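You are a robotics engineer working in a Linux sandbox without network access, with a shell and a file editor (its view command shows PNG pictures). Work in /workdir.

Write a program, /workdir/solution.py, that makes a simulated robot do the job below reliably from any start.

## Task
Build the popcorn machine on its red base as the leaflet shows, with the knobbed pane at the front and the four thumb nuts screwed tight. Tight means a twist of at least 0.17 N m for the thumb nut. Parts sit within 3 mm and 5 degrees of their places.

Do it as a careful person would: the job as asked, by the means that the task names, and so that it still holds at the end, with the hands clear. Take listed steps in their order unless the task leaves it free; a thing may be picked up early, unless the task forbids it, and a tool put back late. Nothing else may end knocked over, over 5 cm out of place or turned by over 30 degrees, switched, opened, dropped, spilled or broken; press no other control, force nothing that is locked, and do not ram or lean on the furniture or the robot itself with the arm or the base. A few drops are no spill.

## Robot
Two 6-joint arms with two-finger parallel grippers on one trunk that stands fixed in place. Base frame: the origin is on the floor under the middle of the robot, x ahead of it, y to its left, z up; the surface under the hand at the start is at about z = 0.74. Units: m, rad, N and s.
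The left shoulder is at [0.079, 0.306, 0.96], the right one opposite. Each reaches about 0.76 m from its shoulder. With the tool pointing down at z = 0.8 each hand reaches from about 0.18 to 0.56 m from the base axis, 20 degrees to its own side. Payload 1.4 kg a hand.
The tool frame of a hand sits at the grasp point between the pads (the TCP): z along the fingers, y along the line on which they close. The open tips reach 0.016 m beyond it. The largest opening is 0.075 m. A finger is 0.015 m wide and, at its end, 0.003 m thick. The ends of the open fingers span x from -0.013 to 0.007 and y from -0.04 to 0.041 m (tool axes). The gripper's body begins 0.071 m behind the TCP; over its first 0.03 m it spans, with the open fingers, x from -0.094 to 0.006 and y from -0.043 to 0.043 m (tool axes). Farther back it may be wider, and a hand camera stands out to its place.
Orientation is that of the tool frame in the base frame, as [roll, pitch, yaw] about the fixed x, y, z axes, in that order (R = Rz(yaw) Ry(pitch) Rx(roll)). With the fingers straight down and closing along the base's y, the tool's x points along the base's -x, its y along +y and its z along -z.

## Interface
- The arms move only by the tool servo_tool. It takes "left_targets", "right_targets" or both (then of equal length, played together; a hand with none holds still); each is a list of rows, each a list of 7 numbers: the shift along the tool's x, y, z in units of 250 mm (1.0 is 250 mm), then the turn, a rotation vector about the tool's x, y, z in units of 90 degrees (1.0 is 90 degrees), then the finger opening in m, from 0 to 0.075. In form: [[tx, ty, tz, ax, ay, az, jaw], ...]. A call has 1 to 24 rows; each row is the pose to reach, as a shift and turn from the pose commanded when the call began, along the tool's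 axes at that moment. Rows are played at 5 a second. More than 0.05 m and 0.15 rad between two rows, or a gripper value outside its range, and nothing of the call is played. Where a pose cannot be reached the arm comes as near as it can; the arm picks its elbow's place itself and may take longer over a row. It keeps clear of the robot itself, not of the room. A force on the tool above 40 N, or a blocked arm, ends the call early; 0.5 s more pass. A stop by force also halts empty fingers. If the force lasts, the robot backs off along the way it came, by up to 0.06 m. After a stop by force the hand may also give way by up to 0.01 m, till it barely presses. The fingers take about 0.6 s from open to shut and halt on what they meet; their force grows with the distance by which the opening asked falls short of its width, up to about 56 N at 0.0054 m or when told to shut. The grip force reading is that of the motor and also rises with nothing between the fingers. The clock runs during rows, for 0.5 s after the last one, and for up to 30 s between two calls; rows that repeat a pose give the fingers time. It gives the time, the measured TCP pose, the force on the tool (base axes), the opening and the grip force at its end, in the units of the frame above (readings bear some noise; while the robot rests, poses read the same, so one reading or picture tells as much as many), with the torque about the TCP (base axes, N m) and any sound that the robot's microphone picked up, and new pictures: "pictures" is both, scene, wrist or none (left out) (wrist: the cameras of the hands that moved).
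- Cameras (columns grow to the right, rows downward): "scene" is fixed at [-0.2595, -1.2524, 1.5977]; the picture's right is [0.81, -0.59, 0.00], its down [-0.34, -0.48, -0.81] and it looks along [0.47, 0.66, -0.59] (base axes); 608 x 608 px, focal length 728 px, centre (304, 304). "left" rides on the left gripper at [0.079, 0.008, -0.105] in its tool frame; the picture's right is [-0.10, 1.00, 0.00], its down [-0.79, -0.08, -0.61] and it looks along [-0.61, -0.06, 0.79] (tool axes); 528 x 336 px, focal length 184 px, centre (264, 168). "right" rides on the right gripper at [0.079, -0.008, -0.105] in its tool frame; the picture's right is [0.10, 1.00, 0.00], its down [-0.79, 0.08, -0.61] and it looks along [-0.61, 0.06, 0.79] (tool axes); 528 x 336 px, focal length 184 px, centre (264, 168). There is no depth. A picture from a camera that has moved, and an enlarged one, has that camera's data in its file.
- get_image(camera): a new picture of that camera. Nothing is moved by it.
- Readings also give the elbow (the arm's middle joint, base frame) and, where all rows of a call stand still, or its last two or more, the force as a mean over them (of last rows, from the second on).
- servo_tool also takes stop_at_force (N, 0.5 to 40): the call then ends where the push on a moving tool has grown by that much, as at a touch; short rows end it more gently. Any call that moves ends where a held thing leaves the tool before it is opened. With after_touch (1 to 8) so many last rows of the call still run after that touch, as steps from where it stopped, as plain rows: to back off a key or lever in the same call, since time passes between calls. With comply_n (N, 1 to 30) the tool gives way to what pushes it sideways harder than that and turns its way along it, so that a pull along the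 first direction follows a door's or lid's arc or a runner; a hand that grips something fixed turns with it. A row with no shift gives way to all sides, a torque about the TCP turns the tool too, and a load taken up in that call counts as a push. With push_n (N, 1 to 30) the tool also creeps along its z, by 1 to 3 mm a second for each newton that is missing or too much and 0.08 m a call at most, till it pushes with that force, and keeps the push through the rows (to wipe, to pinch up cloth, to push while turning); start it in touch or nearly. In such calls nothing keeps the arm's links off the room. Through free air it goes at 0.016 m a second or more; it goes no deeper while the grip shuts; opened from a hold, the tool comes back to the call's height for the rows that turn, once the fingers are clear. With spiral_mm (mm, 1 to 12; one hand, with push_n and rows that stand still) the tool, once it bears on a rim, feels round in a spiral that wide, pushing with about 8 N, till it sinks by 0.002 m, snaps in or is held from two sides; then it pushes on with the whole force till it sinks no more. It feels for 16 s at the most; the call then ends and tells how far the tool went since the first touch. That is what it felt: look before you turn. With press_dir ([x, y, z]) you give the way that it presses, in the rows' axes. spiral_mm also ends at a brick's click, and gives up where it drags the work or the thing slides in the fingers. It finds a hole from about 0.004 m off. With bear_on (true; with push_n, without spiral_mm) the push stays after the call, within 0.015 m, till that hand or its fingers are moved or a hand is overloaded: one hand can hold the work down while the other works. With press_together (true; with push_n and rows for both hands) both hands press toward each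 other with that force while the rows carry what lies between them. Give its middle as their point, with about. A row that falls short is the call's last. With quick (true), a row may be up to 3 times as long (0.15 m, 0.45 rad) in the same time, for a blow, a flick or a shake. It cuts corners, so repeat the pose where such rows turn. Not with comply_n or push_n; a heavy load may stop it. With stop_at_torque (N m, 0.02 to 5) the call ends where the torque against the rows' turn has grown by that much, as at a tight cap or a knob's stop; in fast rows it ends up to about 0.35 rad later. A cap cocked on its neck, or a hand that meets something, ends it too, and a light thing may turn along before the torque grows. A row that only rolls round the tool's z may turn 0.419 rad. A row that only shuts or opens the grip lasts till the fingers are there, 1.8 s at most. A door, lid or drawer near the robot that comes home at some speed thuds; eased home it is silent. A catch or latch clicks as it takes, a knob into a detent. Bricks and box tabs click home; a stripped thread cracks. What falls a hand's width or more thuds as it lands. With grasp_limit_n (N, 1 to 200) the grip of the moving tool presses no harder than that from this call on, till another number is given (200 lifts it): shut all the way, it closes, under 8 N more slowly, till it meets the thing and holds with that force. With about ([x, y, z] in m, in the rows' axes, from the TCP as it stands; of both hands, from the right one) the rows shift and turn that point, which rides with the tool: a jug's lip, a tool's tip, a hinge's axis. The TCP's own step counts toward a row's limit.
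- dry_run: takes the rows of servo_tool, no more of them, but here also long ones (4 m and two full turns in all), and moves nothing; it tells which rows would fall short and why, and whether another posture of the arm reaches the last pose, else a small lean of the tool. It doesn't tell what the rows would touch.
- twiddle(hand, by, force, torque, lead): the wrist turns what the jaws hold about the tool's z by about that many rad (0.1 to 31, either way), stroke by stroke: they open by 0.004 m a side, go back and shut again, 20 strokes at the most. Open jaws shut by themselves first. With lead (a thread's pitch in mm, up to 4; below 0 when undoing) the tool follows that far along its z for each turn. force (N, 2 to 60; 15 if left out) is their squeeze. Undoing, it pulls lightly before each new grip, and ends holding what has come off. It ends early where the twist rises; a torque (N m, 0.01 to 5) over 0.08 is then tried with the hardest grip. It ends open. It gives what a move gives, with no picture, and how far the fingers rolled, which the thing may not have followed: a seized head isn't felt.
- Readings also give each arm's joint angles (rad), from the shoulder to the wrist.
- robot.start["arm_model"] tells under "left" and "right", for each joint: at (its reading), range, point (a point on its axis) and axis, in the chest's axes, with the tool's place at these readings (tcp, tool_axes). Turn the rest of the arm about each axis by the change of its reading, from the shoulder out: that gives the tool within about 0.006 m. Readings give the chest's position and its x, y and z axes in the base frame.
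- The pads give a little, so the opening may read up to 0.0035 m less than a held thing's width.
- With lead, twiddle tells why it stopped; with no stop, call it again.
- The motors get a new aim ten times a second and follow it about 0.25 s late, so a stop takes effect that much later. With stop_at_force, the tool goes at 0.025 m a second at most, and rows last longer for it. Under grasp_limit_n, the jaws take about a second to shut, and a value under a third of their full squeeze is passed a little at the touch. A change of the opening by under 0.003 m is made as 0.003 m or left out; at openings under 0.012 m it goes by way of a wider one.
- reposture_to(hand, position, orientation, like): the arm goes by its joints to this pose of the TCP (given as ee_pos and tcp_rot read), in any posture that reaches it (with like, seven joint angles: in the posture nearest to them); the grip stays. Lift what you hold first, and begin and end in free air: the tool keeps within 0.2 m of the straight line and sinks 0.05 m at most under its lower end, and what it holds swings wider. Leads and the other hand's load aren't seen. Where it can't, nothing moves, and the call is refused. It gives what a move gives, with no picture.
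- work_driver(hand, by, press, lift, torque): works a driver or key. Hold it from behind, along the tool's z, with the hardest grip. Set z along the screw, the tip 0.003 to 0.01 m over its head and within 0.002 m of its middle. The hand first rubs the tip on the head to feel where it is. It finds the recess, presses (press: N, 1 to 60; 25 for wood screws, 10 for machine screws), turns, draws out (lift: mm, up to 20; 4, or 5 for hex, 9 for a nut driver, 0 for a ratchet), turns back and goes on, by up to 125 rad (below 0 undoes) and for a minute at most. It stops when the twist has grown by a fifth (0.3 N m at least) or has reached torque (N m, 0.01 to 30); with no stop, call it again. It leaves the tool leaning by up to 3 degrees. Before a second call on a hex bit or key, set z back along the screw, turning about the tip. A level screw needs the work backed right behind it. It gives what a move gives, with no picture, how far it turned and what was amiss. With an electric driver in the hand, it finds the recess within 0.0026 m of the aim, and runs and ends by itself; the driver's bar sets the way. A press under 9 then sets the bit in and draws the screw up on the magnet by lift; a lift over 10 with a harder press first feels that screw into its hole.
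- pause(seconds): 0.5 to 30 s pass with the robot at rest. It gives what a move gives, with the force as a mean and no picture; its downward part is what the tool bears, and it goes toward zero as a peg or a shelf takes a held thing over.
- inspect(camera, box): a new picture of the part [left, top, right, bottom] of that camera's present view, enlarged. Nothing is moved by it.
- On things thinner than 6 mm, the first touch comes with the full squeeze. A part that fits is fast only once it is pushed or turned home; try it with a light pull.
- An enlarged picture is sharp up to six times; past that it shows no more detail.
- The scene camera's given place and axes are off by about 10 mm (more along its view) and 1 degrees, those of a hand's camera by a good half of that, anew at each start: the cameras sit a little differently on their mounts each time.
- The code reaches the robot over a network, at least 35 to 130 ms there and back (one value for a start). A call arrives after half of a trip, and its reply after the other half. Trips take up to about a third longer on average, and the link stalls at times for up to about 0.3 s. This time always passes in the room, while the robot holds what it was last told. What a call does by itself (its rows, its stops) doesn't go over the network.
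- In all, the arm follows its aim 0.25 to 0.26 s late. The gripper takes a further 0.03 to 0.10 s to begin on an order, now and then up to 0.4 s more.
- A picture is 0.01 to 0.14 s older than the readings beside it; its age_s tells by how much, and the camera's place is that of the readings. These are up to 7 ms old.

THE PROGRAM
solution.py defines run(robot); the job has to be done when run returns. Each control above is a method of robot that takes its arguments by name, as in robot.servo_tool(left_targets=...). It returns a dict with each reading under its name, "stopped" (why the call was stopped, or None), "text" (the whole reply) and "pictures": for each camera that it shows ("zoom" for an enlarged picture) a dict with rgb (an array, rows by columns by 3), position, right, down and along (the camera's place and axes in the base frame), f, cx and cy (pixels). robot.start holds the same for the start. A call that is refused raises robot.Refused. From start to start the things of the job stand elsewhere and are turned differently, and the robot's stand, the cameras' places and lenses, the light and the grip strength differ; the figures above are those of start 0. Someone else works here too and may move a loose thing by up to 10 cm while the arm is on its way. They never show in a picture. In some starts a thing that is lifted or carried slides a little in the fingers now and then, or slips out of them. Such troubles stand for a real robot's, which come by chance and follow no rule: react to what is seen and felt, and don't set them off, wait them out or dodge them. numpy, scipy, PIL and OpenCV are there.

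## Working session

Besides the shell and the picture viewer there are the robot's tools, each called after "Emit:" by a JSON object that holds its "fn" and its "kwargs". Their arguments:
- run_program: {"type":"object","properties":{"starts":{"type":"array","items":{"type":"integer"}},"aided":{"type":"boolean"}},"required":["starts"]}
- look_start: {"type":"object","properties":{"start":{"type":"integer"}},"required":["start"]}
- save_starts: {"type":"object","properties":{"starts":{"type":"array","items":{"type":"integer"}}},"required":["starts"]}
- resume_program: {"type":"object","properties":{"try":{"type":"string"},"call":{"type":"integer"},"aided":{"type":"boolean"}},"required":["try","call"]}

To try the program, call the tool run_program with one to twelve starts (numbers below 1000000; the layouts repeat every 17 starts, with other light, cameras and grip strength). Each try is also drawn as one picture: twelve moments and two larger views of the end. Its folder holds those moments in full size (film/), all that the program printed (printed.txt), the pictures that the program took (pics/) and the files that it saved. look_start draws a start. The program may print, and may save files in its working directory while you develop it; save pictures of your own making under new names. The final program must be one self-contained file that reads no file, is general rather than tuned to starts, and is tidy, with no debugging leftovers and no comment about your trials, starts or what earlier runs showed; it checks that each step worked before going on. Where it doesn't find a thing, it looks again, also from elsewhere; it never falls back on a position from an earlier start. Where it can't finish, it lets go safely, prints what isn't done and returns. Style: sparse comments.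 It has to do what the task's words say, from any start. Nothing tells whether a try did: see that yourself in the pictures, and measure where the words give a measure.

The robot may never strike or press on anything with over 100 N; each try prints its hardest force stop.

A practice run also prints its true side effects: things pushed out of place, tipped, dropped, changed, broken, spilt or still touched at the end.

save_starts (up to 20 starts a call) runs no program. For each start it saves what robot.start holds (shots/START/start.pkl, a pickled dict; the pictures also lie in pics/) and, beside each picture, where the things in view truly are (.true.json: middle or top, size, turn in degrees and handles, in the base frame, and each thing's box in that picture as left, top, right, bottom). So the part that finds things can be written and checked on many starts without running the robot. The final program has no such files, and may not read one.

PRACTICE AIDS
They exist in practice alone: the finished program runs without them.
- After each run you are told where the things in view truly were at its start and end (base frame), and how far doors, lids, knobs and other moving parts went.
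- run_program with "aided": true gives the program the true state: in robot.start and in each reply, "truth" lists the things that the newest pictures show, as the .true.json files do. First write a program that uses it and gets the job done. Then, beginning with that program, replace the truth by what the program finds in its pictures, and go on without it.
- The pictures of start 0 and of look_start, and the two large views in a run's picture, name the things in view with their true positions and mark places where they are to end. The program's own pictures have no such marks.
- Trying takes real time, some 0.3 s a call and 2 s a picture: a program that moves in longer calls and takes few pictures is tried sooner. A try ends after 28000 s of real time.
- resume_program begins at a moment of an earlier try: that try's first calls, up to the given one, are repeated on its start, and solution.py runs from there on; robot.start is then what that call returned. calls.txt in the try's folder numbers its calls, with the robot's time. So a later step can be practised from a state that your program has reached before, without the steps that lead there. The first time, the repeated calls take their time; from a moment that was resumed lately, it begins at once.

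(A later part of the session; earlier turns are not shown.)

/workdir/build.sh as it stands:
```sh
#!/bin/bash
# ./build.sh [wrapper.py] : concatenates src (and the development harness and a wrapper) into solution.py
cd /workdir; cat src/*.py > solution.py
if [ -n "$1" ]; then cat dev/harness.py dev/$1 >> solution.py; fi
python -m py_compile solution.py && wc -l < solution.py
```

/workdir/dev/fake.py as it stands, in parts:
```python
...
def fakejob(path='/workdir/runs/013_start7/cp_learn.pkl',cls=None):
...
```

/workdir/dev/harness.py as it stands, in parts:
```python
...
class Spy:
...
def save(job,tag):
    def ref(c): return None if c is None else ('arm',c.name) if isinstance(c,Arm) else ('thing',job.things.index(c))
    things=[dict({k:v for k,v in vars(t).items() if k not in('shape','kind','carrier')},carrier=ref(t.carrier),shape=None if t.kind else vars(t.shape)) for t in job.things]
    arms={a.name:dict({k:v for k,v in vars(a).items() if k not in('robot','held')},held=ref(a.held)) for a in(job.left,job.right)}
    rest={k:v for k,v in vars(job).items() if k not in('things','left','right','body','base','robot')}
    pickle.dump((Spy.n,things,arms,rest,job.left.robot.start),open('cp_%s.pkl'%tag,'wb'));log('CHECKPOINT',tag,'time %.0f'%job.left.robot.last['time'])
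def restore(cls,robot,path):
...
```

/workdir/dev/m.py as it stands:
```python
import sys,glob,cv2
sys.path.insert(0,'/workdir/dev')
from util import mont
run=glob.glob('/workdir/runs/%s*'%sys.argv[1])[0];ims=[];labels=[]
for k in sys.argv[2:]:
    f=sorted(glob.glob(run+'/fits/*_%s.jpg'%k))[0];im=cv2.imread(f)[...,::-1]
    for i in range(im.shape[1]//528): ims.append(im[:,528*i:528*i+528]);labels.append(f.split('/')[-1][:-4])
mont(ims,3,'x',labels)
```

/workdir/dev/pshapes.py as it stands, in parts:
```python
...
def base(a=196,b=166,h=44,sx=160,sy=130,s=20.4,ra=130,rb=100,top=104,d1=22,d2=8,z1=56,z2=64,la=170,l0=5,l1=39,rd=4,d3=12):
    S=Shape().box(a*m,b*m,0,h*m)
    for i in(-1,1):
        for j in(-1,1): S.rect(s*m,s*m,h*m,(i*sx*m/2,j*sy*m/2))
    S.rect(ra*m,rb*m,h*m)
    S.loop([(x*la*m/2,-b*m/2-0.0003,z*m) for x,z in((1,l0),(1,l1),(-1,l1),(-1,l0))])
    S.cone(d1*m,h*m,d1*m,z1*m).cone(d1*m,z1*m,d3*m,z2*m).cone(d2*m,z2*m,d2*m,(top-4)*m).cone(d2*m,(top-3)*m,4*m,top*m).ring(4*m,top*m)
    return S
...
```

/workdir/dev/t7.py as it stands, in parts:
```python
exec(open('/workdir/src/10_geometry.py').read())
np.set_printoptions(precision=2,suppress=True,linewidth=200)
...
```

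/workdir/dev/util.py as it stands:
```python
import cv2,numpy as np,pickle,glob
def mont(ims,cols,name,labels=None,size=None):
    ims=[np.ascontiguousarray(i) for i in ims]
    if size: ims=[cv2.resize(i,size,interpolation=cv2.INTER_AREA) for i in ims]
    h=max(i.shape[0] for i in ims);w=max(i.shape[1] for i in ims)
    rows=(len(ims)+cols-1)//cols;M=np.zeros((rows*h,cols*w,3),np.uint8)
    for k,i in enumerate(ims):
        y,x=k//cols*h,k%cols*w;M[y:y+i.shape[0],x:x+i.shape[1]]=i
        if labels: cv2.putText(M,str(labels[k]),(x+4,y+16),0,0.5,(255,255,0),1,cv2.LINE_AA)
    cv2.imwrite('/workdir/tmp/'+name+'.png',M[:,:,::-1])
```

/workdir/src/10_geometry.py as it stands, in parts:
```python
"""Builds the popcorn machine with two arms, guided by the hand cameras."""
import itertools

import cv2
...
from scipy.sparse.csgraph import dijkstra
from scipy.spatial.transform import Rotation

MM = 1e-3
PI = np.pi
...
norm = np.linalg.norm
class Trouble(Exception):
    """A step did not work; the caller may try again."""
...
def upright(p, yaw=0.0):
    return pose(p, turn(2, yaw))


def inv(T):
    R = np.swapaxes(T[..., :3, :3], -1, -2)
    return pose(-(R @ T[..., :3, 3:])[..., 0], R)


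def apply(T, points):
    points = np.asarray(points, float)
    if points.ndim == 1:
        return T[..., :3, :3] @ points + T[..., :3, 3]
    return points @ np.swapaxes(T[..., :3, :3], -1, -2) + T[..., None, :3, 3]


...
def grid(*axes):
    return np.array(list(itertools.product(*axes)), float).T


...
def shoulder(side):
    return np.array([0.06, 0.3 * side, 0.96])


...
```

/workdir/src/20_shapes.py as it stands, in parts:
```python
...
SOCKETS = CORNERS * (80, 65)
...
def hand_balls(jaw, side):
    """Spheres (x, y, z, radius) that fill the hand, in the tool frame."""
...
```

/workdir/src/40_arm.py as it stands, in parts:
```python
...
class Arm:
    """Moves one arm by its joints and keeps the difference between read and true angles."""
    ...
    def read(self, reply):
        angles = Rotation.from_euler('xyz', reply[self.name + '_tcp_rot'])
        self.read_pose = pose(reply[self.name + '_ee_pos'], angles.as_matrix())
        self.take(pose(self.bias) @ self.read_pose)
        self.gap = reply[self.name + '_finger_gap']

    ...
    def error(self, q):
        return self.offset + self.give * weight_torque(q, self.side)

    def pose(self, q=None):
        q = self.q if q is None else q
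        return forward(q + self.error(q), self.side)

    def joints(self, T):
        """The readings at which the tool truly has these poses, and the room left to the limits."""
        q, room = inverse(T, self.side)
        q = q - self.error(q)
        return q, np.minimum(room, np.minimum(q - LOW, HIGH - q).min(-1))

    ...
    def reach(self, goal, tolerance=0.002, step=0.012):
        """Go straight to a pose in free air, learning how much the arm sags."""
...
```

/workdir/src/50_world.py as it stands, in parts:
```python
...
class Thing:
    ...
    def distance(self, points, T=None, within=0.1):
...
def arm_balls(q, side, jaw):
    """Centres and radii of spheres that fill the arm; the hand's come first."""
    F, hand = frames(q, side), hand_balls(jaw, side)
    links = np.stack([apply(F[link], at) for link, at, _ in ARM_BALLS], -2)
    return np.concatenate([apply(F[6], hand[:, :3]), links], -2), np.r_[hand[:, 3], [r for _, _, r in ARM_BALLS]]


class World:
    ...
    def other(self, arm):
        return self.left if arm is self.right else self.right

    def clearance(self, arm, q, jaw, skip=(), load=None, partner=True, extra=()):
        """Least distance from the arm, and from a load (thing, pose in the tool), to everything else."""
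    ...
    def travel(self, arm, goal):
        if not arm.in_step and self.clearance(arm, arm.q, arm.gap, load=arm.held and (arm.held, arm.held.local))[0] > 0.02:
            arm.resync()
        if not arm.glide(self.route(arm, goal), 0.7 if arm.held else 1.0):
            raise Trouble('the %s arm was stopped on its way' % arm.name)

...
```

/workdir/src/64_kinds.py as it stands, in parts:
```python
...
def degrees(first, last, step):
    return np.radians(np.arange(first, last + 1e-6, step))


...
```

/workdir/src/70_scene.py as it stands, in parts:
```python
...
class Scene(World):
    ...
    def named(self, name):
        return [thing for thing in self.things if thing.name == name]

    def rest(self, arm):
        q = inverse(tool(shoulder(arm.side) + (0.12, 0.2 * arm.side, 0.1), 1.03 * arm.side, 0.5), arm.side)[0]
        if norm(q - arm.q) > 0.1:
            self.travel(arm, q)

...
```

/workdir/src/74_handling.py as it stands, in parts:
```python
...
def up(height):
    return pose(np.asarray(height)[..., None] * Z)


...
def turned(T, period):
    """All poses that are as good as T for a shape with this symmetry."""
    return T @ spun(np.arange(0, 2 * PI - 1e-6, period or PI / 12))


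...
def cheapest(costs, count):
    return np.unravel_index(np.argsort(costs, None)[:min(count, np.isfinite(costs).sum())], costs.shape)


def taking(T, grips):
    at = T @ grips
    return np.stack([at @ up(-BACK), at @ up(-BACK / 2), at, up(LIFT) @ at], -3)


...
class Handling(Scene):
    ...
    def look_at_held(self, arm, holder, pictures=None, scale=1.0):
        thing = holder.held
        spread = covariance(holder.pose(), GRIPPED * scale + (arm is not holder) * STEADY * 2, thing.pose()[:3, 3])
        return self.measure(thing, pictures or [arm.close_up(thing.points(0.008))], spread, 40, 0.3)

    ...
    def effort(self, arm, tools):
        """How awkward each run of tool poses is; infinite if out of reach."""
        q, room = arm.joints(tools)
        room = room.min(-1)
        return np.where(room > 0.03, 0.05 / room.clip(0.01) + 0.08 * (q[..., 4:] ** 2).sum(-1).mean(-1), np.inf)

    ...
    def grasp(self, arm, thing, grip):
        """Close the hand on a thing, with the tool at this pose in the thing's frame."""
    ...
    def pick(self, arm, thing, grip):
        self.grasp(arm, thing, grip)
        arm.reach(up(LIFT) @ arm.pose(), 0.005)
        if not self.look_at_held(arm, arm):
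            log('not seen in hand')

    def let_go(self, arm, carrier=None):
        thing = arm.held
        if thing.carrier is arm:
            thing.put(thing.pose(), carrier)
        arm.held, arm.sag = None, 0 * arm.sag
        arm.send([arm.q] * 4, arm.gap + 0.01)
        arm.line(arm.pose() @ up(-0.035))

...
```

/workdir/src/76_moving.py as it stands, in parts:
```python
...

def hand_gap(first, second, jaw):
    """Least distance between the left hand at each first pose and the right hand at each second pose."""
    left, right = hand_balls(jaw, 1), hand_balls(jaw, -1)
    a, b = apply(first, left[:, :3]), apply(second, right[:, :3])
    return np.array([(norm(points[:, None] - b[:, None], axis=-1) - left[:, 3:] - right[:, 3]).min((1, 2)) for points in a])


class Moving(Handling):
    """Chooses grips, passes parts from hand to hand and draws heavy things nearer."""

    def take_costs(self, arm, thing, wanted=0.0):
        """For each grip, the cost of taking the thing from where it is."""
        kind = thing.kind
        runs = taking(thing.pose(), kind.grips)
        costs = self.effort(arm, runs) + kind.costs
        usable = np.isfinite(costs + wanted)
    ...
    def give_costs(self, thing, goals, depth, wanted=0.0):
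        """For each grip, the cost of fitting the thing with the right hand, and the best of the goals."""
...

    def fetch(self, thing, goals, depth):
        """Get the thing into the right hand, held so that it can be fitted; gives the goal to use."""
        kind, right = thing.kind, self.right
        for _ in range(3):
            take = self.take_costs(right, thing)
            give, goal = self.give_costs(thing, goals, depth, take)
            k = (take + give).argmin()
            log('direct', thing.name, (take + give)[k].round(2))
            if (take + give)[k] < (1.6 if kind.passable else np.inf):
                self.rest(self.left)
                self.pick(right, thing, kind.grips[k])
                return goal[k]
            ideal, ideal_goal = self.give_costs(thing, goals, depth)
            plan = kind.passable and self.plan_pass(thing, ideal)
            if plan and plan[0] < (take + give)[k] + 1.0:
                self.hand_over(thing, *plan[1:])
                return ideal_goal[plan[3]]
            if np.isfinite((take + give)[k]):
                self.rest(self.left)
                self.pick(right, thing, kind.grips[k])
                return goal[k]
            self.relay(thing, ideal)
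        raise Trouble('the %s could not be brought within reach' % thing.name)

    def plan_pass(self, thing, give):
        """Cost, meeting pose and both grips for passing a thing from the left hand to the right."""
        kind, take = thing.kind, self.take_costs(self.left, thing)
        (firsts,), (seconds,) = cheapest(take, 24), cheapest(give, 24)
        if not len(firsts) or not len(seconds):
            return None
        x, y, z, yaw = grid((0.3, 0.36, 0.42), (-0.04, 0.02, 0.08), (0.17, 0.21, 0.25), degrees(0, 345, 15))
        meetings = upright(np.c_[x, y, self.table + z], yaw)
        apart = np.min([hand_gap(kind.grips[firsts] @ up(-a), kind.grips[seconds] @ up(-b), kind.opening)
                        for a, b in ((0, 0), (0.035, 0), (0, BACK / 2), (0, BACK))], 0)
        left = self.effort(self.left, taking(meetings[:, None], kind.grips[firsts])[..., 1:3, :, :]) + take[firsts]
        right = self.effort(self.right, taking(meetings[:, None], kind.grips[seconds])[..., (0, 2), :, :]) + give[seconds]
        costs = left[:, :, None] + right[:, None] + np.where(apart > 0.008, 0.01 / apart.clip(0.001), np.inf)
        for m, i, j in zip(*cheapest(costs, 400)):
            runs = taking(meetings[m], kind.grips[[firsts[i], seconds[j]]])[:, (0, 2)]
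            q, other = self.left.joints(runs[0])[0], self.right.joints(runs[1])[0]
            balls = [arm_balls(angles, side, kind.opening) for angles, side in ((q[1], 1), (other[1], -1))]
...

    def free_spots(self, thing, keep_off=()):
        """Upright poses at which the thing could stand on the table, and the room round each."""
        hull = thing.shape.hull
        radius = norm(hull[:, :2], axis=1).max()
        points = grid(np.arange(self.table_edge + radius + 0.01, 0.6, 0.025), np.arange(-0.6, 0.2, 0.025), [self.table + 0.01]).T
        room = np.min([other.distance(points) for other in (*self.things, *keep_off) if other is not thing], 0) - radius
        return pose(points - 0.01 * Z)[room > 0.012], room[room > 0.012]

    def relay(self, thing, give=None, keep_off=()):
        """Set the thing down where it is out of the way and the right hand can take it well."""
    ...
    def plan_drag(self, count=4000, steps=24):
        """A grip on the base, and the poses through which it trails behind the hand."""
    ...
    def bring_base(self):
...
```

```bash
cd /workdir && cat runs/021_start7/log.txt | cut -c1-200
```

```text
[249] drag plan 0.88 [ 412.5 -237.5  787.9] 0.2597525849570659 [('pane rack', np.float64(19.0)), ('cup', np.float64(29.0))]
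[252]    fit 0252_1 base 0.81 0.97 [ 0.1 -1.8 -1.2 -3.4 -1.   1. ]
[255]    fit 0255_2 base 0.78 0.73 [ 0.3 -0.6 -0.1 -0.8 -2.3 -1.3]
[259] drag 0 [0. 0. 0.] [ 0.  0. -2.  0.  0.  0.] 0.0077
[260] drag 0 [-0.9  0.1  4. ] [ -0.2  -2.2  -1.   11.5 -68.7  -1. ] 0.0077
[261] drag 1 [-6.4 -0.6  7. ] [  1.    0.8  -0.7   5.4 -50.6   0. ] 0.0077
[262] drag 3 [-10.3  -1.3   9. ] [ -1.8   3.8  -0.    7.8 -16.2  -2.3] 0.0077
[263] drag 6 [-11.   -1.6   9. ] [ 0.1  6.1  0.2  5.4 -1.7  6.7] 0.0077
[264] drag 9 [-10.5  -2.3   9. ] [ 0.9  6.2  0.3  6.4 -0.8 11.9] 0.0077
[265] drag 11 [-9.9 -3.3  9. ] [ -1.7   4.3   0.7   5.7 -13.3  12.2] 0.0077
[266] drag 14 [-10.2  -4.3   9. ] [ 2.1  2.3  0.6  1.5 -4.1 25.2] 0.0077
[267] drag 16 [-10.   -5.1   9. ] [-1.7  1.6  0.9  0.8 -6.9  8.1] 0.0077
[268] drag 19 [-10.1  -5.7   9. ] [ 2.5 -0.3  0.8 -7.1 -6.8 15.3] 0.0077
[269] drag 22 [-11.   -5.6   9. ] [  1.5  -1.3   1.1 -11.4  -1.5   7. ] 0.0077
[270] drag 23 [-11.2  -5.3   9. ] [ -3.    0.3   1.2 -12.9  -8.1 -15. ] 0.0077
[271] drag 24 [-11.8  -4.7   9. ] [ 0.2 -1.9  1.2 -8.7 -1.2 -0.1] 0.0077
[276]    fit 0276_3 base 0.81 0.99 [-0.1  1.7 -0.7 -0.8  0.4  2.2]
[276] base [ 413.3 -238.5  787.2] 0.27279989648374303 [ 0.8 -1.  -0.7 -0.8  0.4  1.2]
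[276] CHECKPOINT drag time 345
```

View /workdir/runs/021_start7/film.png

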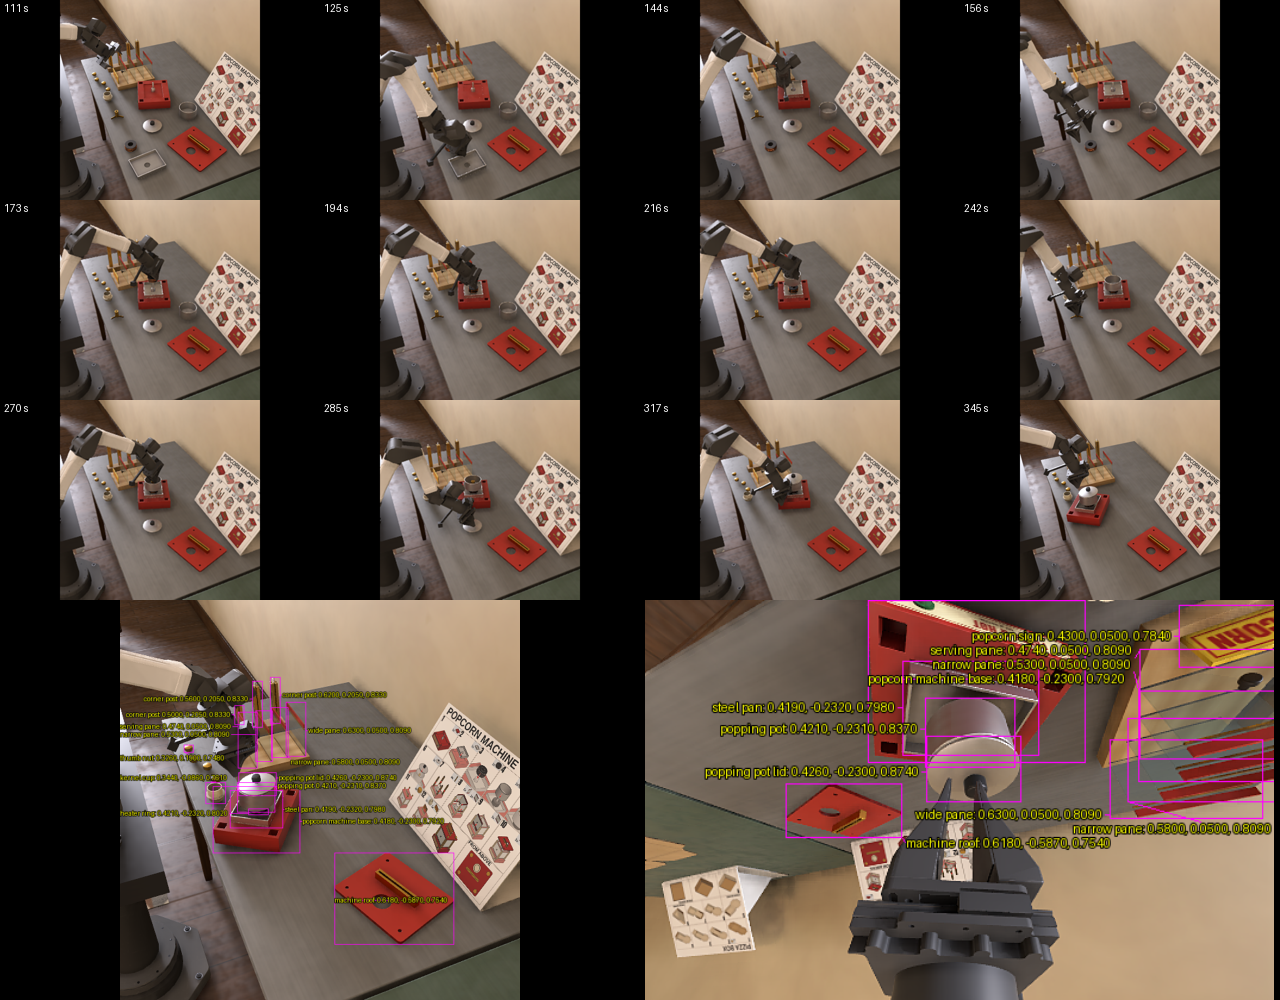

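```bash
cd /workdir && python dev/m.py 021 1 2 3; ls runs/021_start7/film; cat runs/021_start7/calls.txt | tail -28 | tr '\n' ';'
```

```text
00_111s.png
01_125s.png
02_144s.png
03_156s.png
04_173s.png
05_194s.png
06_216s.png
07_242s.png
08_270s.png
09_285s.png
10_317s.png
11_345s.png
249 307.5 s inspect;250 310.4 s servo_tool;251 311.4 s servo_tool;252 311.4 s inspect;253 313.4 s servo_tool;254 314.4 s servo_tool;255 314.4 s inspect;256 315.6 s servo_tool;257 316.5 s servo_tool;258 317.5 s servo_tool;259 319.5 s servo_tool;260 321.0 s servo_tool;261 322.8 s servo_tool;262 324.3 s servo_tool;263 325.9 s servo_tool;264 327.4 s servo_tool;265 329.0 s servo_tool;266 330.6 s servo_tool;267 332.1 s servo_tool;268 333.7 s servo_tool;269 335.2 s servo_tool;270 336.8 s servo_tool;271 338.4 s servo_tool;272 339.7 s servo_tool;273 341.1 s servo_tool;274 342.4 s servo_tool;275 344.8 s servo_tool;276 344.8 s inspect;
```

View /workdir/tmp/x.png

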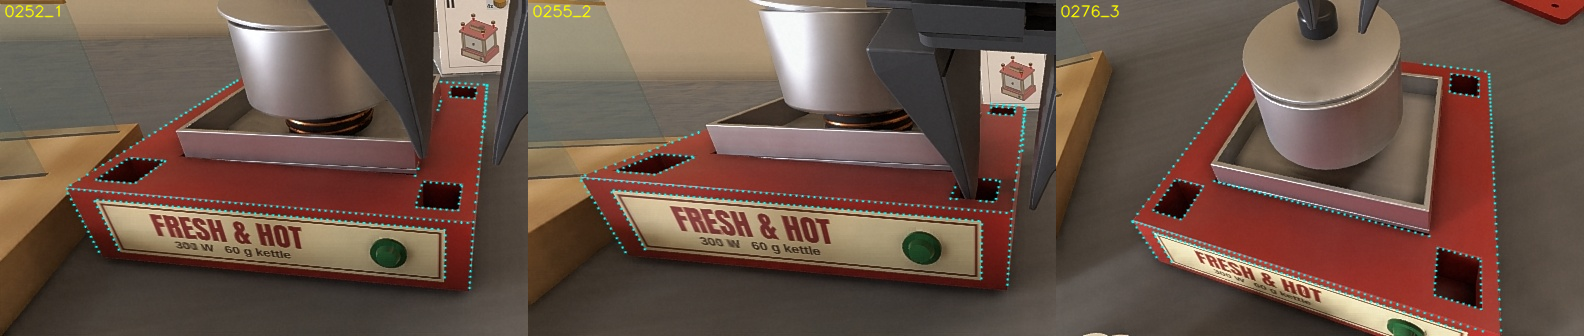

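```bash
cd /workdir && cat > dev/t24.py <<'EOF'
exec(open('/workdir/dev/fake.py').read())
def log(*a): print('   ',*a)
np.set_printoptions(precision=1)
job=fakejob('/workdir/runs/020_start7/cp_lid.pkl')
g,path,way=job.plan_drag()
print(g[:3,3]*1000,g[:3,2])
T=job.base.pose()@g
B=hand_balls(0.0258,-1)
for name in('lid','pot','pan'):
    t=job.named(name)[0]
    for back in(0,.02,.035,.055):
        d=t.distance(apply(T@up(-back),B[:,:3]))-B[:,3];print(name,back,(d.min()*1000).round(1),B[d.argmin()]*1000)
EOF
python dev/t24.py; python - <<'EOF'
import cv2,sys
sys.path.insert(0,'/workdir/dev')
from util import mont
ims=[cv2.imread('/workdir/runs/021_start7/film/%s'%f)[...,::-1] for f in('10_317s.png','11_345s.png')]
print(ims[0].shape)
mont([cv2.resize(i[130:400,100:370],None,fx=2.5,fy=2.5,interpolation=cv2.INTER_CUBIC) for i in ims],2,'x')
EOF
```

```text
    drag plan 0.88 [ 412.5 -237.5  787.9] 0.2597525849570659 [('pane rack', np.float64(19.0)), ('cup', np.float64(29.0))]
[ 94.1 -72.4   6.2] [ 0.   0.4 -0.9]
lid 0 9.7 [-82.   24.9 -55.   12. ]
lid 0.02 16.7 [-72.5  23.4 -43.   10.5]
lid 0.035 24.6 [-72.5  23.4 -43.   10.5]
lid 0.055 41.4 [-72.5  23.4 -43.   10.5]
pot 0 14.4 [-72.5  23.4 -43.   10.5]
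pot 0.02 25.6 [-72.5  23.4 -43.   10.5]
pot 0.035 38.0 [-72.5  23.4 -43.   10.5]
pot 0.055 54.1 [-47.5  20.4 -29.    7.5]
pan 0 10.3 [-25.5  16.4  -7.    3.5]
pan 0.02 20.0 [-17.5  15.4   2.    2.5]
pan 0.035 29.3 [-6.  14.4 14.5  1.5]
pan 0.055 43.8 [-6.  14.4 14.5  1.5]
(400, 640, 3)
```

View /workdir/tmp/x.png

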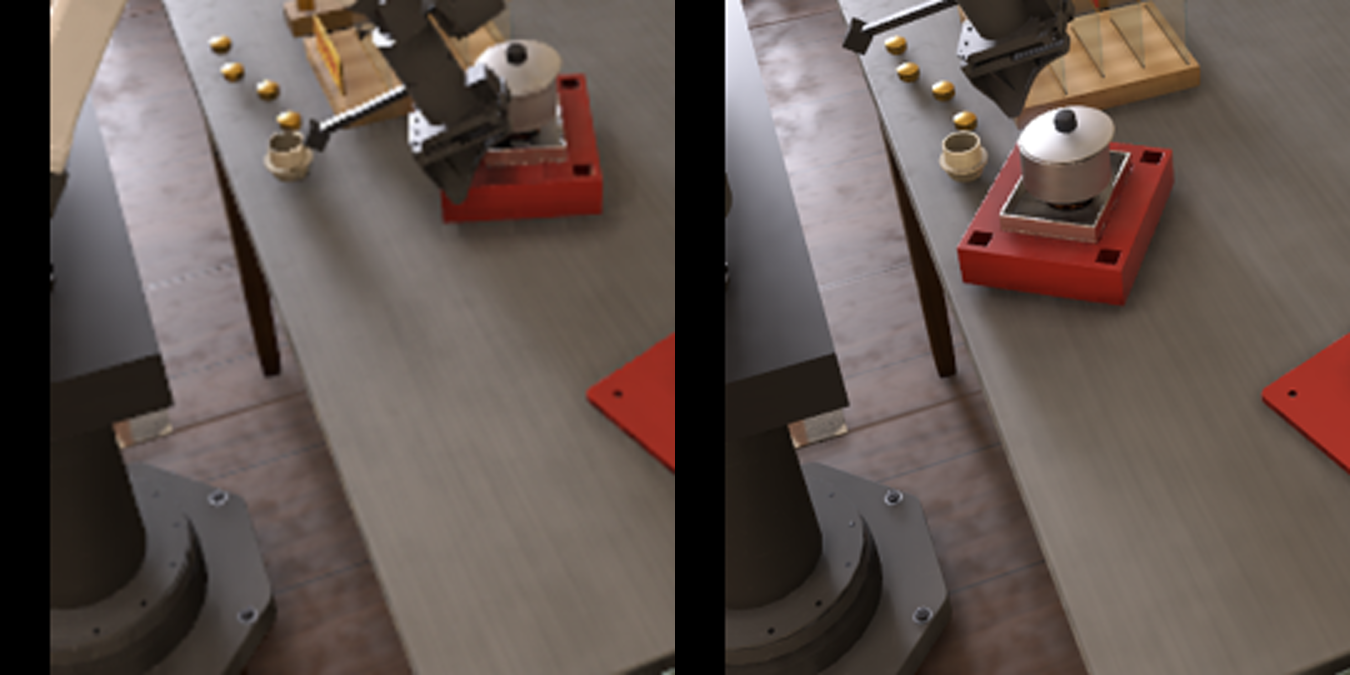

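```bash
cd /workdir && cat >> dev/harness.py <<'EOF'
TN={'popcorn machine base':'base','steel pan':'pan','heater ring':'heater','popping pot':'pot','brass stirrer':'stirrer','popping pot lid':'lid','corner post':'post','serving pane':'knobbed pane','machine roof':'roof','popcorn sign':'sign','kernel cup':'cup','thumb nut':'nut'}
def truth(robot,cameras=('scene',),raw=False):
    out=[]
    for c in cameras: out+=robot.get_image(camera=c).get('truth') or []
    if raw: log(out)
    return out
EOF
cat > dev/w_a.py <<'EOF'
def run(robot):
    robot=Spy(robot);job=restore(Job,robot,'/workdir/runs/020_start7/cp_lid.pkl');FITS['on']=True
    log(str(truth(robot))[:900])
    send=Arm.send
    def spy(s,*a,**k):
        r=send(s,*a,**k);t=truth(robot)
        log([(x['name'][-4:],x.get('centre') or x.get('middle')) for x in t if 'popping' in x['name']],'%.1f'%(s.gap*1000))
        return r
    Arm.send=spy
    try:
        job.rest(job.left)
        job.bring_base();save(job,'drag')
    except Exception: log(traceback.format_exc())
EOF
./build.sh w_a.py; head -c 700 shots/7/pics/000_scene.true.json
```

```text
1743
{"time_s": 0.0, "things": [{"name": "popcorn machine base", "centre": [0.574, -0.171, 0.792], "size": [0.196, 0.172, 0.104], "yaw": -108.0, "tilt": 0, "foot_top_z": [0.74, 0.844], "box": [234, 242, 336, 333]}, {"name": "steel pan", "centre": [0.383, -0.592, 0.75], "size": [0.128, 0.098, 0.02], "yaw": 5.0, "tilt": 0, "foot_top_z": [0.74, 0.76], "box": [208, 453, 323, 548]}, {"name": "heater ring", "centre": [0.351, -0.47, 0.751], "size": [0.052, 0.052, 0.022], "yaw": -53.0, "tilt": 0, "foot_top_z": [0.74, 0.762], "box": [196, 425, 234, 462]}, {"name": "popping pot", "centre": [0.685, -0.371, 0.764], "size": [0.088, 0.088, 0.048], "yaw": -122.0, "tilt": 0, "foot_top_z":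 [0.74, 0.788], "box": [
```

Emit:
{"fn": "resume_program", "kwargs": {"try": "020_start7", "call": 249, "aided": true}}

```text
start 7: the program ran to its end; ended at 345 s after 52 calls; force stops 0; side effects: none; picture: runs/022_start7/film.png
truly, at the start (base frame, m): popcorn machine base middle [0.574, -0.171, 0.792], turned -108.0 degrees; steel pan middle [0.383, -0.592, 0.75], turned 5.0 degrees; heater ring middle [0.351, -0.47, 0.751], turned -53.0 degrees; popping pot middle [0.685, -0.371, 0.764], turned -122.0 degrees; brass stirrer middle [0.353, -0.232, 0.757], turned 79.0 degrees; popping pot lid middle [0.488, -0.381, 0.755], turned -95.0 degrees; corner post middle [0.44, 0.205, 0.833], turned -90.0 degrees; corner post middle [0.5, 0.205, 0.833], turned -90.0 degrees; corner post middle [0.56, 0.205, 0.833], turned -90.0 degrees; corner post middle [0.62, 0.205, 0.833], turned -90.0 degrees; wide pane middle [0.63, 0.05, 0.809], turned -90.0 degrees; narrow pane middle [0.58, 0.05, 0.809], turned -90.0 degrees; narrow pane middle [0.53, 0.05, 0.809], turned -90.0 degrees; serving pane middle [0.474, 0.05, 0.809], turned -90.0 degrees; machine roof middle [0.618, -0.587, 0.754], turned 108.0 degrees; popcorn sign middle [0.43, 0.05, 0.784], turned -90.0 degrees
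truly, at the end (base frame, m): popcorn machine base middle [0.418, -0.235, 0.792], turned -126.0 degrees; steel pan middle [0.42, -0.237, 0.798], turned 55.0 degrees; heater ring middle [0.421, -0.236, 0.802], turned 15.0 degrees; popping pot middle [0.421, -0.235, 0.837], turned -136.0 degrees; popping pot lid middle [0.426, -0.235, 0.874], turned -87.0 degrees; corner post middle [0.5, 0.205, 0.833], turned -90.0 degrees; corner post middle [0.56, 0.205, 0.833], turned -90.0 degrees; corner post middle [0.62, 0.205, 0.833], turned -90.0 degrees; wide pane middle [0.63, 0.05, 0.809], turned -90.0 degrees; narrow pane middle [0.58, 0.05, 0.809], turned -90.0 degrees; narrow pane middle [0.53, 0.05, 0.809], turned -90.0 degrees; serving pane middle [0.474, 0.05, 0.809], turned -90.0 degrees; machine roof middle [0.618, -0.587, 0.754], turned 108.0 degrees; popcorn sign middle [0.43, 0.05, 0.784], turned -90.0 degrees; kernel cup middle [0.344, -0.086, 0.761], turned 116.0 degrees; thumb nut middle [0.326, 0.19, 0.748], turned -125.0 degrees
```

```bash
cd /workdir && cat runs/022_start7/log.txt | cut -c1-1000
```

```text
[250]   ! get_image {'taken': ''}
[250] [{'name': 'popcorn machine base', 'centre': [0.574, -0.171, 0.792], 'size': [0.196, 0.172, 0.104], 'yaw': -108.0, 'tilt': 0, 'foot_top_z': [0.74, 0.844]}, {'name': 'steel pan', 'centre': [0.576, -0.173, 0.798], 'size': [0.128, 0.098, 0.02], 'yaw': 72.0, 'tilt': 2, 'foot_top_z': [0.786, 0.81]}, {'name': 'heater ring', 'centre': [0.577, -0.172, 0.802], 'size': [0.052, 0.052, 0.022], 'yaw': 33.0, 'tilt': 2, 'foot_top_z': [0.79, 0.814]}, {'name': 'popping pot', 'centre': [0.577, -0.172, 0.837], 'size': [0.088, 0.088, 0.048], 'yaw': -119.0, 'tilt': 2, 'foot_top_z': [0.811, 0.863]}, {'name': 'popping pot lid', 'centre':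 [0.582, -0.169, 0.874], 'size': [0.092, 0.092, 0.031], 'yaw': -68.0, 'tilt': 5, 'foot_top_z': [0.854, 0.894]}, {'name': 'corner post', 'centre': [0.44, 0.205, 0.833], 'size': [0.02, 0.02, 0.174], 'yaw': -90.0, 'tilt': 0, 'foot_top_z': [0.746, 0.92]}, {'name': 'corner post', 'ce
[250] drag plan 0.88 [ 412.5 -237.5  787.9] 0.2597525849570659 [('pane rack', np.float64(19.0)), ('cup', np.float64(29.0))]
[252]   ! get_image {'taken': ''}
[252] [(' pot', [0.577, -0.172, 0.837]), (' lid', [0.582, -0.169, 0.874])] 25.4
[254]   ! get_image {'taken': ''}
[254] [(' pot', [0.577, -0.172, 0.837]), (' lid', [0.582, -0.169, 0.874])] 25.4
[255]    fit 0255_1 base 0.81 0.97 [ 0.2 -2.2 -1.2 -3.2 -0.9  1.1]
[257]   ! get_image {'taken': ''}
[257] [(' pot', [0.577, -0.172, 0.837]), (' lid', [0.582, -0.169, 0.874])] 25.4
[259]   ! get_image {'taken': ''}
[259] [(' pot', [0.577, -0.172, 0.837]), (' lid', [0.582, -0.169, 0.874])] 25.4
[261]   ! get_image {'taken': ''}
[261] [(' pot', [0.577, -0.172, 0.837]), (' lid', [0.582, -0.169, 0.874])] 25.4
[262]    fit 0262_2 base 0.77 0.71 [ 0.2 -0.3  1.2  1.3 -3.  -2.6]
[264]   ! get_image {'taken': ''}
[264] [(' pot', [0.577, -0.172, 0.837]), (' lid', [0.582, -0.169, 0.874])] 25.4
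[266]   ! get_image {'taken': ''}
[266] [(' pot', [0.577, -0.172, 0.837]), (' lid', [0.582, -0.169, 0.874])] 25.4
[268]   ! get_image {'taken': ''}
[268] [(' pot', [0.577, -0.172, 0.837]), (' lid', [0.582, -0.169, 0.874])] 25.4
[270]   ! get_image {'taken': ''}
[270] [(' pot', [0.577, -0.172, 0.837]), (' lid', [0.582, -0.169, 0.874])] 7.4
[270] drag 0 [0. 0. 0.] [ 0.  0. -2.  0.  0.  0.] 0.0074
[272]   ! get_image {'taken': ''}
[272] [(' pot', [0.577, -0.172, 0.837]), (' lid', [0.582, -0.169, 0.874])] 7.7
[272] drag 0 [1.2 0.5 4. ] [ -0.7  -1.3  -0.9  13.6 -65.1   3.5] 0.0077
[274]   ! get_image {'taken': ''}
[274] [(' pot', [0.577, -0.172, 0.837]), (' lid', [0.581, -0.168, 0.874])] 7.7
[274] drag 0 [-3.7 -0.4  7. ] [ -2.1  -1.2  -1.   14.8 -62.3   5.2] 0.0077
[276]   ! get_image {'taken': ''}
[276] [(' pot', [0.568, -0.174, 0.837]), (' lid', [0.572, -0.171, 0.874])] 7.4
[276] drag 2 [-8.8 -1.7  9. ] [  1.5   4.4  -0.2  15.6 -27.9  -2. ] 0.0074
[278]   ! get_image {'taken': ''}
[278] [(' pot', [0.55, -0.183, 0.837]), (' lid', [0.554, -0.18, 0.874])] 7.4
[278] drag 4 [-10.5  -2.9   9. ] [ -3.7   3.4   0.   15.7 -14.8  -6.7] 0.0074
[280]   ! get_image {'taken': ''}
[280] [(' pot', [0.533, -0.191, 0.837]), (' lid', [0.537, -0.189, 0.874])] 7.4
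[280] drag 7 [-11.3  -4.1   9. ] [-0.7  4.1  0.5 13.4 -1.7  1.2] 0.0074
[282]   ! get_image {'taken': ''}
[282] [(' pot', [0.515, -0.201, 0.837]), (' lid', [0.52, -0.199, 0.874])] 7.4
[282] drag 10 [-10.9  -5.2   9. ] [ 2.2  2.6  0.8  7.7 -6.   8.6] 0.0074
[284]   ! get_image {'taken': ''}
[284] [(' pot', [0.498, -0.209, 0.837]), (' lid', [0.502, -0.208, 0.874])] 7.4
[284] drag 12 [-10.8  -6.1   9. ] [ -3.2  -0.5   1.    6.9 -14.    1.9] 0.0074
[286]   ! get_image {'taken': ''}
[286] [(' pot', [0.482, -0.216, 0.837]), (' lid', [0.486, -0.215, 0.874])] 7.4
[286] drag 15 [-11.6  -6.9   9. ] [ 2.1 -1.5  1.4 -5.6 -7.8 11.3] 0.0074
[288]   ! get_image {'taken': ''}
[288] [(' pot', [0.461, -0.225, 0.837]), (' lid', [0.465, -0.224, 0.874])] 7.4
[288] drag 18 [-11.9  -6.9   9. ] [  0.2  -3.3   1.3 -10.8  -7.1   4.5] 0.0074
[290]   ! get_image {'taken': ''}
[290] [(' pot', [0.443, -0.23, 0.837]), (' lid', [0.448, -0.23, 0.874])] 7.4
[290] drag 21 [-12.4  -6.3   9. ] [  2.9  -4.6   1.5 -12.6  -7.7   1.7] 0.0074
[292]   ! get_image {'taken': ''}
[292] [(' pot', [0.421, -0.235, 0.837]), (' lid', [0.426, -0.235, 0.874])] 7.4
[292] drag 24 [-13.4  -5.5   9. ] [ -1.3  -5.7   0.7 -16.6   5.3  -5.7] 0.0074
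[294]   ! get_image {'taken': ''}
[294] [(' pot', [0.421, -0.235, 0.837]), (' lid', [0.426, -0.235, 0.874])] 7.4
[296]   ! get_image {'taken': ''}
[296] [(' pot', [0.421, -0.235, 0.837]), (' lid', [0.426, -0.235, 0.874])] 17.4
[298]   ! get_image {'taken': ''}
[298] [(' pot', [0.421, -0.235, 0.837]), (' lid', [0.426, -0.235, 0.874])] 17.4
[300]   ! get_image {'taken': ''}
[300] [(' pot', [0.421, -0.235, 0.837]), (' lid', [0.426, -0.235, 0.874])] 17.4
[301]    fit 0301_3 base 0.81 0.99 [ 0.8  2.7 -0.8 -0.6  1.2  1.2]
[301] base [ 413.5 -243.5  787.1] 0.26069602301975525 [ 1.1 -6.  -0.8 -0.6  1.2 -7.2]
[301] CHECKPOINT drag time 345
```

```bash
cd /workdir
python - <<'EOF'
import re
p='/workdir/src/76_moving.py';s=open(p).read()
a=s.index('def hand_gap');b=s.index('class Moving')
s=s[:a]+'''def ball_gap(first, second):
    return (cdist(first[0], second[0]) - first[1][:, None] - second[1]).min()


@functools.cache
def hand_gaps(kind):
    """Least distance between the hands, for each pair of a left and a right grip on the same thing."""
    left, right = hand_balls(kind.opening, 1), hand_balls(kind.opening, -1)
    theirs = apply(kind.grips, right[:, :3]).reshape(-1, 3)
    return np.array([((cdist(mine, theirs) - left[:, 3:]).min(0).reshape(-1, len(right)) - right[:, 3]).min(1)
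                     for mine in apply(kind.grips, left[:, :3])])


'''+s[b:]
a=s.index('    def fetch');b=s.index('    def free_spots')
s=s[:a]+'''    def fetch(self, thing, goals, depth):
        """Get the thing into the right hand, held so that it can be fitted; gives the goal to use."""
        kind, right = thing.kind, self.right
        for _ in range(3):
            take = self.take_costs(right, thing)
            give, goal = self.give_costs(thing, goals, depth, take)
            cost, grips, meetings = (take + give).min(), [(take + give).argmin()], []
            log('direct', thing.name, cost.round(2))
            if cost > 1.4:
                ideal, ideal_goal = self.give_costs(thing, goals, depth)
                plan = kind.passable and self.plan_passes(thing, take, ideal)
                if plan and plan[0] < cost:
                    (cost, grips, meetings), goal = plan, ideal_goal
            if np.isfinite(cost):
                arm = self.left if len(meetings) == 1 else right
                self.rest(self.other(arm))
                self.pick(arm, thing, kind.grips[grips[0]])
                for grip, meeting in zip(grips[1:], meetings):
                    self.hand_over(thing, meeting, kind.grips[grip])
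                return goal[grips[-1]]
            self.relay(thing, ideal)
        raise Trouble('the %s could not be brought within reach' % thing.name)

    def plan_passes(self, thing, take_right, give):
        """Cost, grips and meeting poses for getting a thing to the right hand by way of the left."""
        kind, arms = thing.kind, (self.left, self.right)
        x, y, z, yaw = grid((0.3, 0.37, 0.44), (-0.04, 0.03, 0.1), (0.17, 0.22, 0.27), degrees(0, 345, 15))
        meetings = upright(np.c_[x, y, self.table + z], yaw)
        meetings = meetings[[min(other.distance(apply(T, thing.shape.hull)).min() for other in self.things if other is not thing) > 0.035
                             for T in meetings]]
        left, right = (np.float32(self.effort(arm, taking(meetings[:, None], kind.grips)[..., (0, 2), :, :])) for arm in arms)
        gaps, take_left, checked = hand_gaps(kind), self.take_costs(self.left, thing), {}
        pairs = np.array([(column[:, None] + right).min(0) for column in left.T]) + kind.costs[:, None]
        pairs = 0.5 * pairs + np.where(gaps > 0.01, 0.006 / gaps.clip(0.001), np.inf)

        def meet(i, j):
            for m in cheapest(left[:, i] + right[:, j], 25)[0]:
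                angles = [arm.joints(run[:3])[0] for arm, run in zip(arms, taking(meetings[m], kind.grips[[i, j]]))]
                balls = [[arm_balls(q + arm.error(q), arm.side, kind.opening) for q in run] for arm, run in zip(arms, angles)]
                if (min(ball_gap(balls[0][a], balls[1][b]) for a, b in ((2, 2), (2, 1), (1, 2), (2, 0), (0, 2))) > 0.01
                        and min(self.clearance(arm, q, kind.opening, [thing], partner=False).min() for arm, q in zip(arms, angles)) > 0.025):
                    return meetings[m]
            pairs[i, j] = np.inf

        for _ in range(60):
            second_hand = (pairs + take_right).min(1) + 0.5
            total = np.minimum(take_left, second_hand)[:, None] + pairs + give
            i, j = np.unravel_index(total.argmin(), total.shape)
            if not np.isfinite(total[i, j]):
                break
            steps = [(i, (pairs[i] + take_right).argmin())] * int(second_hand[i] < take_left[i]) + [(i, j)]
            checked.update({pair: meet(*pair) for pair in steps if pair not in checked})
            if all(checked[pair] is not None for pair in steps):
                log('pass', total[i, j].round(2), [(round(gaps[p] * 1000), checked[p][:3, 3] * 1000, kind.grips[p[0]][:3, 3] * 1000, kind.grips[p[0]][:3, 2], kind.grips[p[1]][:3, 3] * 1000, kind.grips[p[1]][:3, 2]) for p in steps])
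                return total[i, j], [pair[1] for pair in steps[:-1]] + [i, j], [checked[pair] for pair in steps]
        return None

    def hand_over(self, thing, meeting, grip):
        giver = thing.carrier
        taker = self.other(giver)
        self.travel(giver, giver.joints(meeting @ inv(thing.local))[0])
        giver.reach(meeting @ inv(thing.local), 0.005)
        self.look_at_held(giver, giver)
        self.grasp(taker, thing, grip)
        self.let_go(giver)
        self.rest(giver)
        if not self.look_at_held(taker, taker):
            log('not seen in hand')

'''+s[b:]
open(p,'w').write(s)
p='/workdir/src/10_geometry.py';s=open(p).read()
s=s.replace('import itertools\n','import functools\nimport itertools\n').replace('from scipy.spatial.transform','from scipy.spatial.distance import cdist\nfrom scipy.spatial.transform')
open(p,'w').write(s)
EOF
cat > dev/t21.py <<'EOF'
exec(open('/workdir/dev/fake.py').read())
def log(*a): print('   ',*a)
np.set_printoptions(precision=1)
job=fakejob('/workdir/runs/022_start7/cp_drag.pkl')
posts=sorted(job.named('post'),key=lambda t:t.pose()[0,3]);nar=sorted(job.named('narrow pane'),key=lambda t:t.pose()[0,3])
S=sorted(SOCKETS,key=lambda s:-norm(apply(job.base.pose(),np.r_[s,0]*MM)-shoulder(-1)))
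for thing,at,yaw,depth in [(p,(*s,-27),0,27) for p,s in zip(posts,S)]+[(nar[0],(80,0,0),PI/2,130),(nar[1],(-80,0,0),PI/2,130),(job.named('wide pane')[0],(0,65,0),0,130),(job.named('knobbed pane')[0],(0,-65,0),0,130),(job.named('roof')[0],(0,0,130),0,17),(job.named('sign')[0],(0,-10,143),0,15)]:
    t=time.time();goals=turned(upright(np.array(at)*MM,yaw),thing.shape.period)
    take=job.take_costs(job.right,thing);give,_=job.give_costs(thing,goals,depth*MM,take);ideal,_=job.give_costs(thing,goals,depth*MM)
    print(thing.name,thing.pose()[:2,3]*1000,'take %.2f direct %.2f ideal %.2f left %.2f'%(take.min(),(take+give).min(),ideal.min(),job.take_costs(job.left,thing).min()))
    if thing.kind.passable: job.plan_passes(thing,take,ideal)
    print('   t %.1f'%(time.time()-t));thing.carrier,thing.local=job.base,goals[0]
EOF
python dev/t21.py
```

```text
post [444.8 201.2] take 0.66 direct 1.25 ideal 0.40 left 0.22
    pass 3.1 [(21, array([ 440. ,  -40. , 1007.6]), array([ 0.,  0., 70.]), array([-0. , -1. ,  0.2]), array([  0.,   0., 150.]), array([ 0.9,  0. , -0.3])), (26, array([ 370. ,  -40. , 1007.6]), array([ 0.,  0., 70.]), array([-0. , -1. ,  0.2]), array([  0.,   0., 150.]), array([ 0.8,  0. , -0.6]))]
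   t 5.0
post [504.8 200.2] take 0.81 direct 1.79 ideal 0.30 left 0.25
    pass 3.33 [(18, array([ 440. ,  -40. , 1007.6]), array([ 0.,  0., 70.]), array([-1. ,  0. ,  0.2]), array([  0.,   0., 150.]), array([-0. , -1. , -0.2])), (26, array([ 370. ,  -40. , 1007.6]), array([ 0.,  0., 70.]), array([-1. ,  0. ,  0.2]), array([  0.,   0., 150.]), array([-0. , -0.8, -0.6]))]
   t 2.9
post [564.8 199.2] take 2.03 direct inf ideal 0.29 left 0.32
    pass 4.55 [(14, array([ 440. ,  -40. , 1007.6]), array([ 0.,  0., 70.]), array([-1. ,  0. ,  0.2]), array([  0.,   0., 150.]), array([-0., -1.,  0.])), (26, array([ 370. ,  -40. , 1007.6]), array([ 0.,  0., 70.]), array([-1. ,  0. ,  0.2]), array([  0.,   0., 150.]), array([-0. , -0.8, -0.6]))]
   t 2.7
post [624.8 198.2] take inf direct inf ideal 0.31 left 0.39
   t 2.7
narrow pane [529.2  40.5] take 0.63 direct 1.23 ideal 0.45 left 0.66
    pass 2.18 [(29, array([300. , -40. , 907.6]), array([-47.,   0., 119.]), array([ 0.9,  0. , -0.5]), array([ 15.7,   0. , 119. ]), array([-0.8,  0. , -0.6]))]
   t 3.6
narrow pane [579.2  39.4] take 0.83 direct inf ideal 0.60 left 0.98
    pass 2.78 [(14, array([300. , -40. , 907.6]), array([-15.7,   0. , 119. ]), array([ 0.9,  0. , -0.3]), array([ 31.3,   0. , 119. ]), array([-0.6,  0. , -0.8]))]
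   t 2.4
wide pane [629.1  38.4] take inf direct inf ideal 0.58 left inf
   t 3.5
knobbed pane [479.2  41.6] take 0.52 direct 0.99 ideal 0.46 left 0.47
    pass 2.13 [(34, array([300. , -40. , 907.6]), array([-62.,   0., 119.]), array([ 0.8,  0. , -0.6]), array([ 20.7,   0. , 119. ]), array([-0.8,  0. , -0.6]))]
   t 3.7
roof [ 605.4 -598.4] take 0.85 direct 1.41 ideal 0.48 left inf
   t 0.0
sign [429.2  42.7] take 0.39 direct 0.85 ideal 0.45 left 0.30
    pass 2.03 [(24, array([300. ,  30. , 907.6]), array([-43.,   0.,  56.]), array([ 0.6,  0. , -0.8]), array([43.,  0., 56.]), array([-0.8,  0. , -0.6]))]
   t 3.4
```

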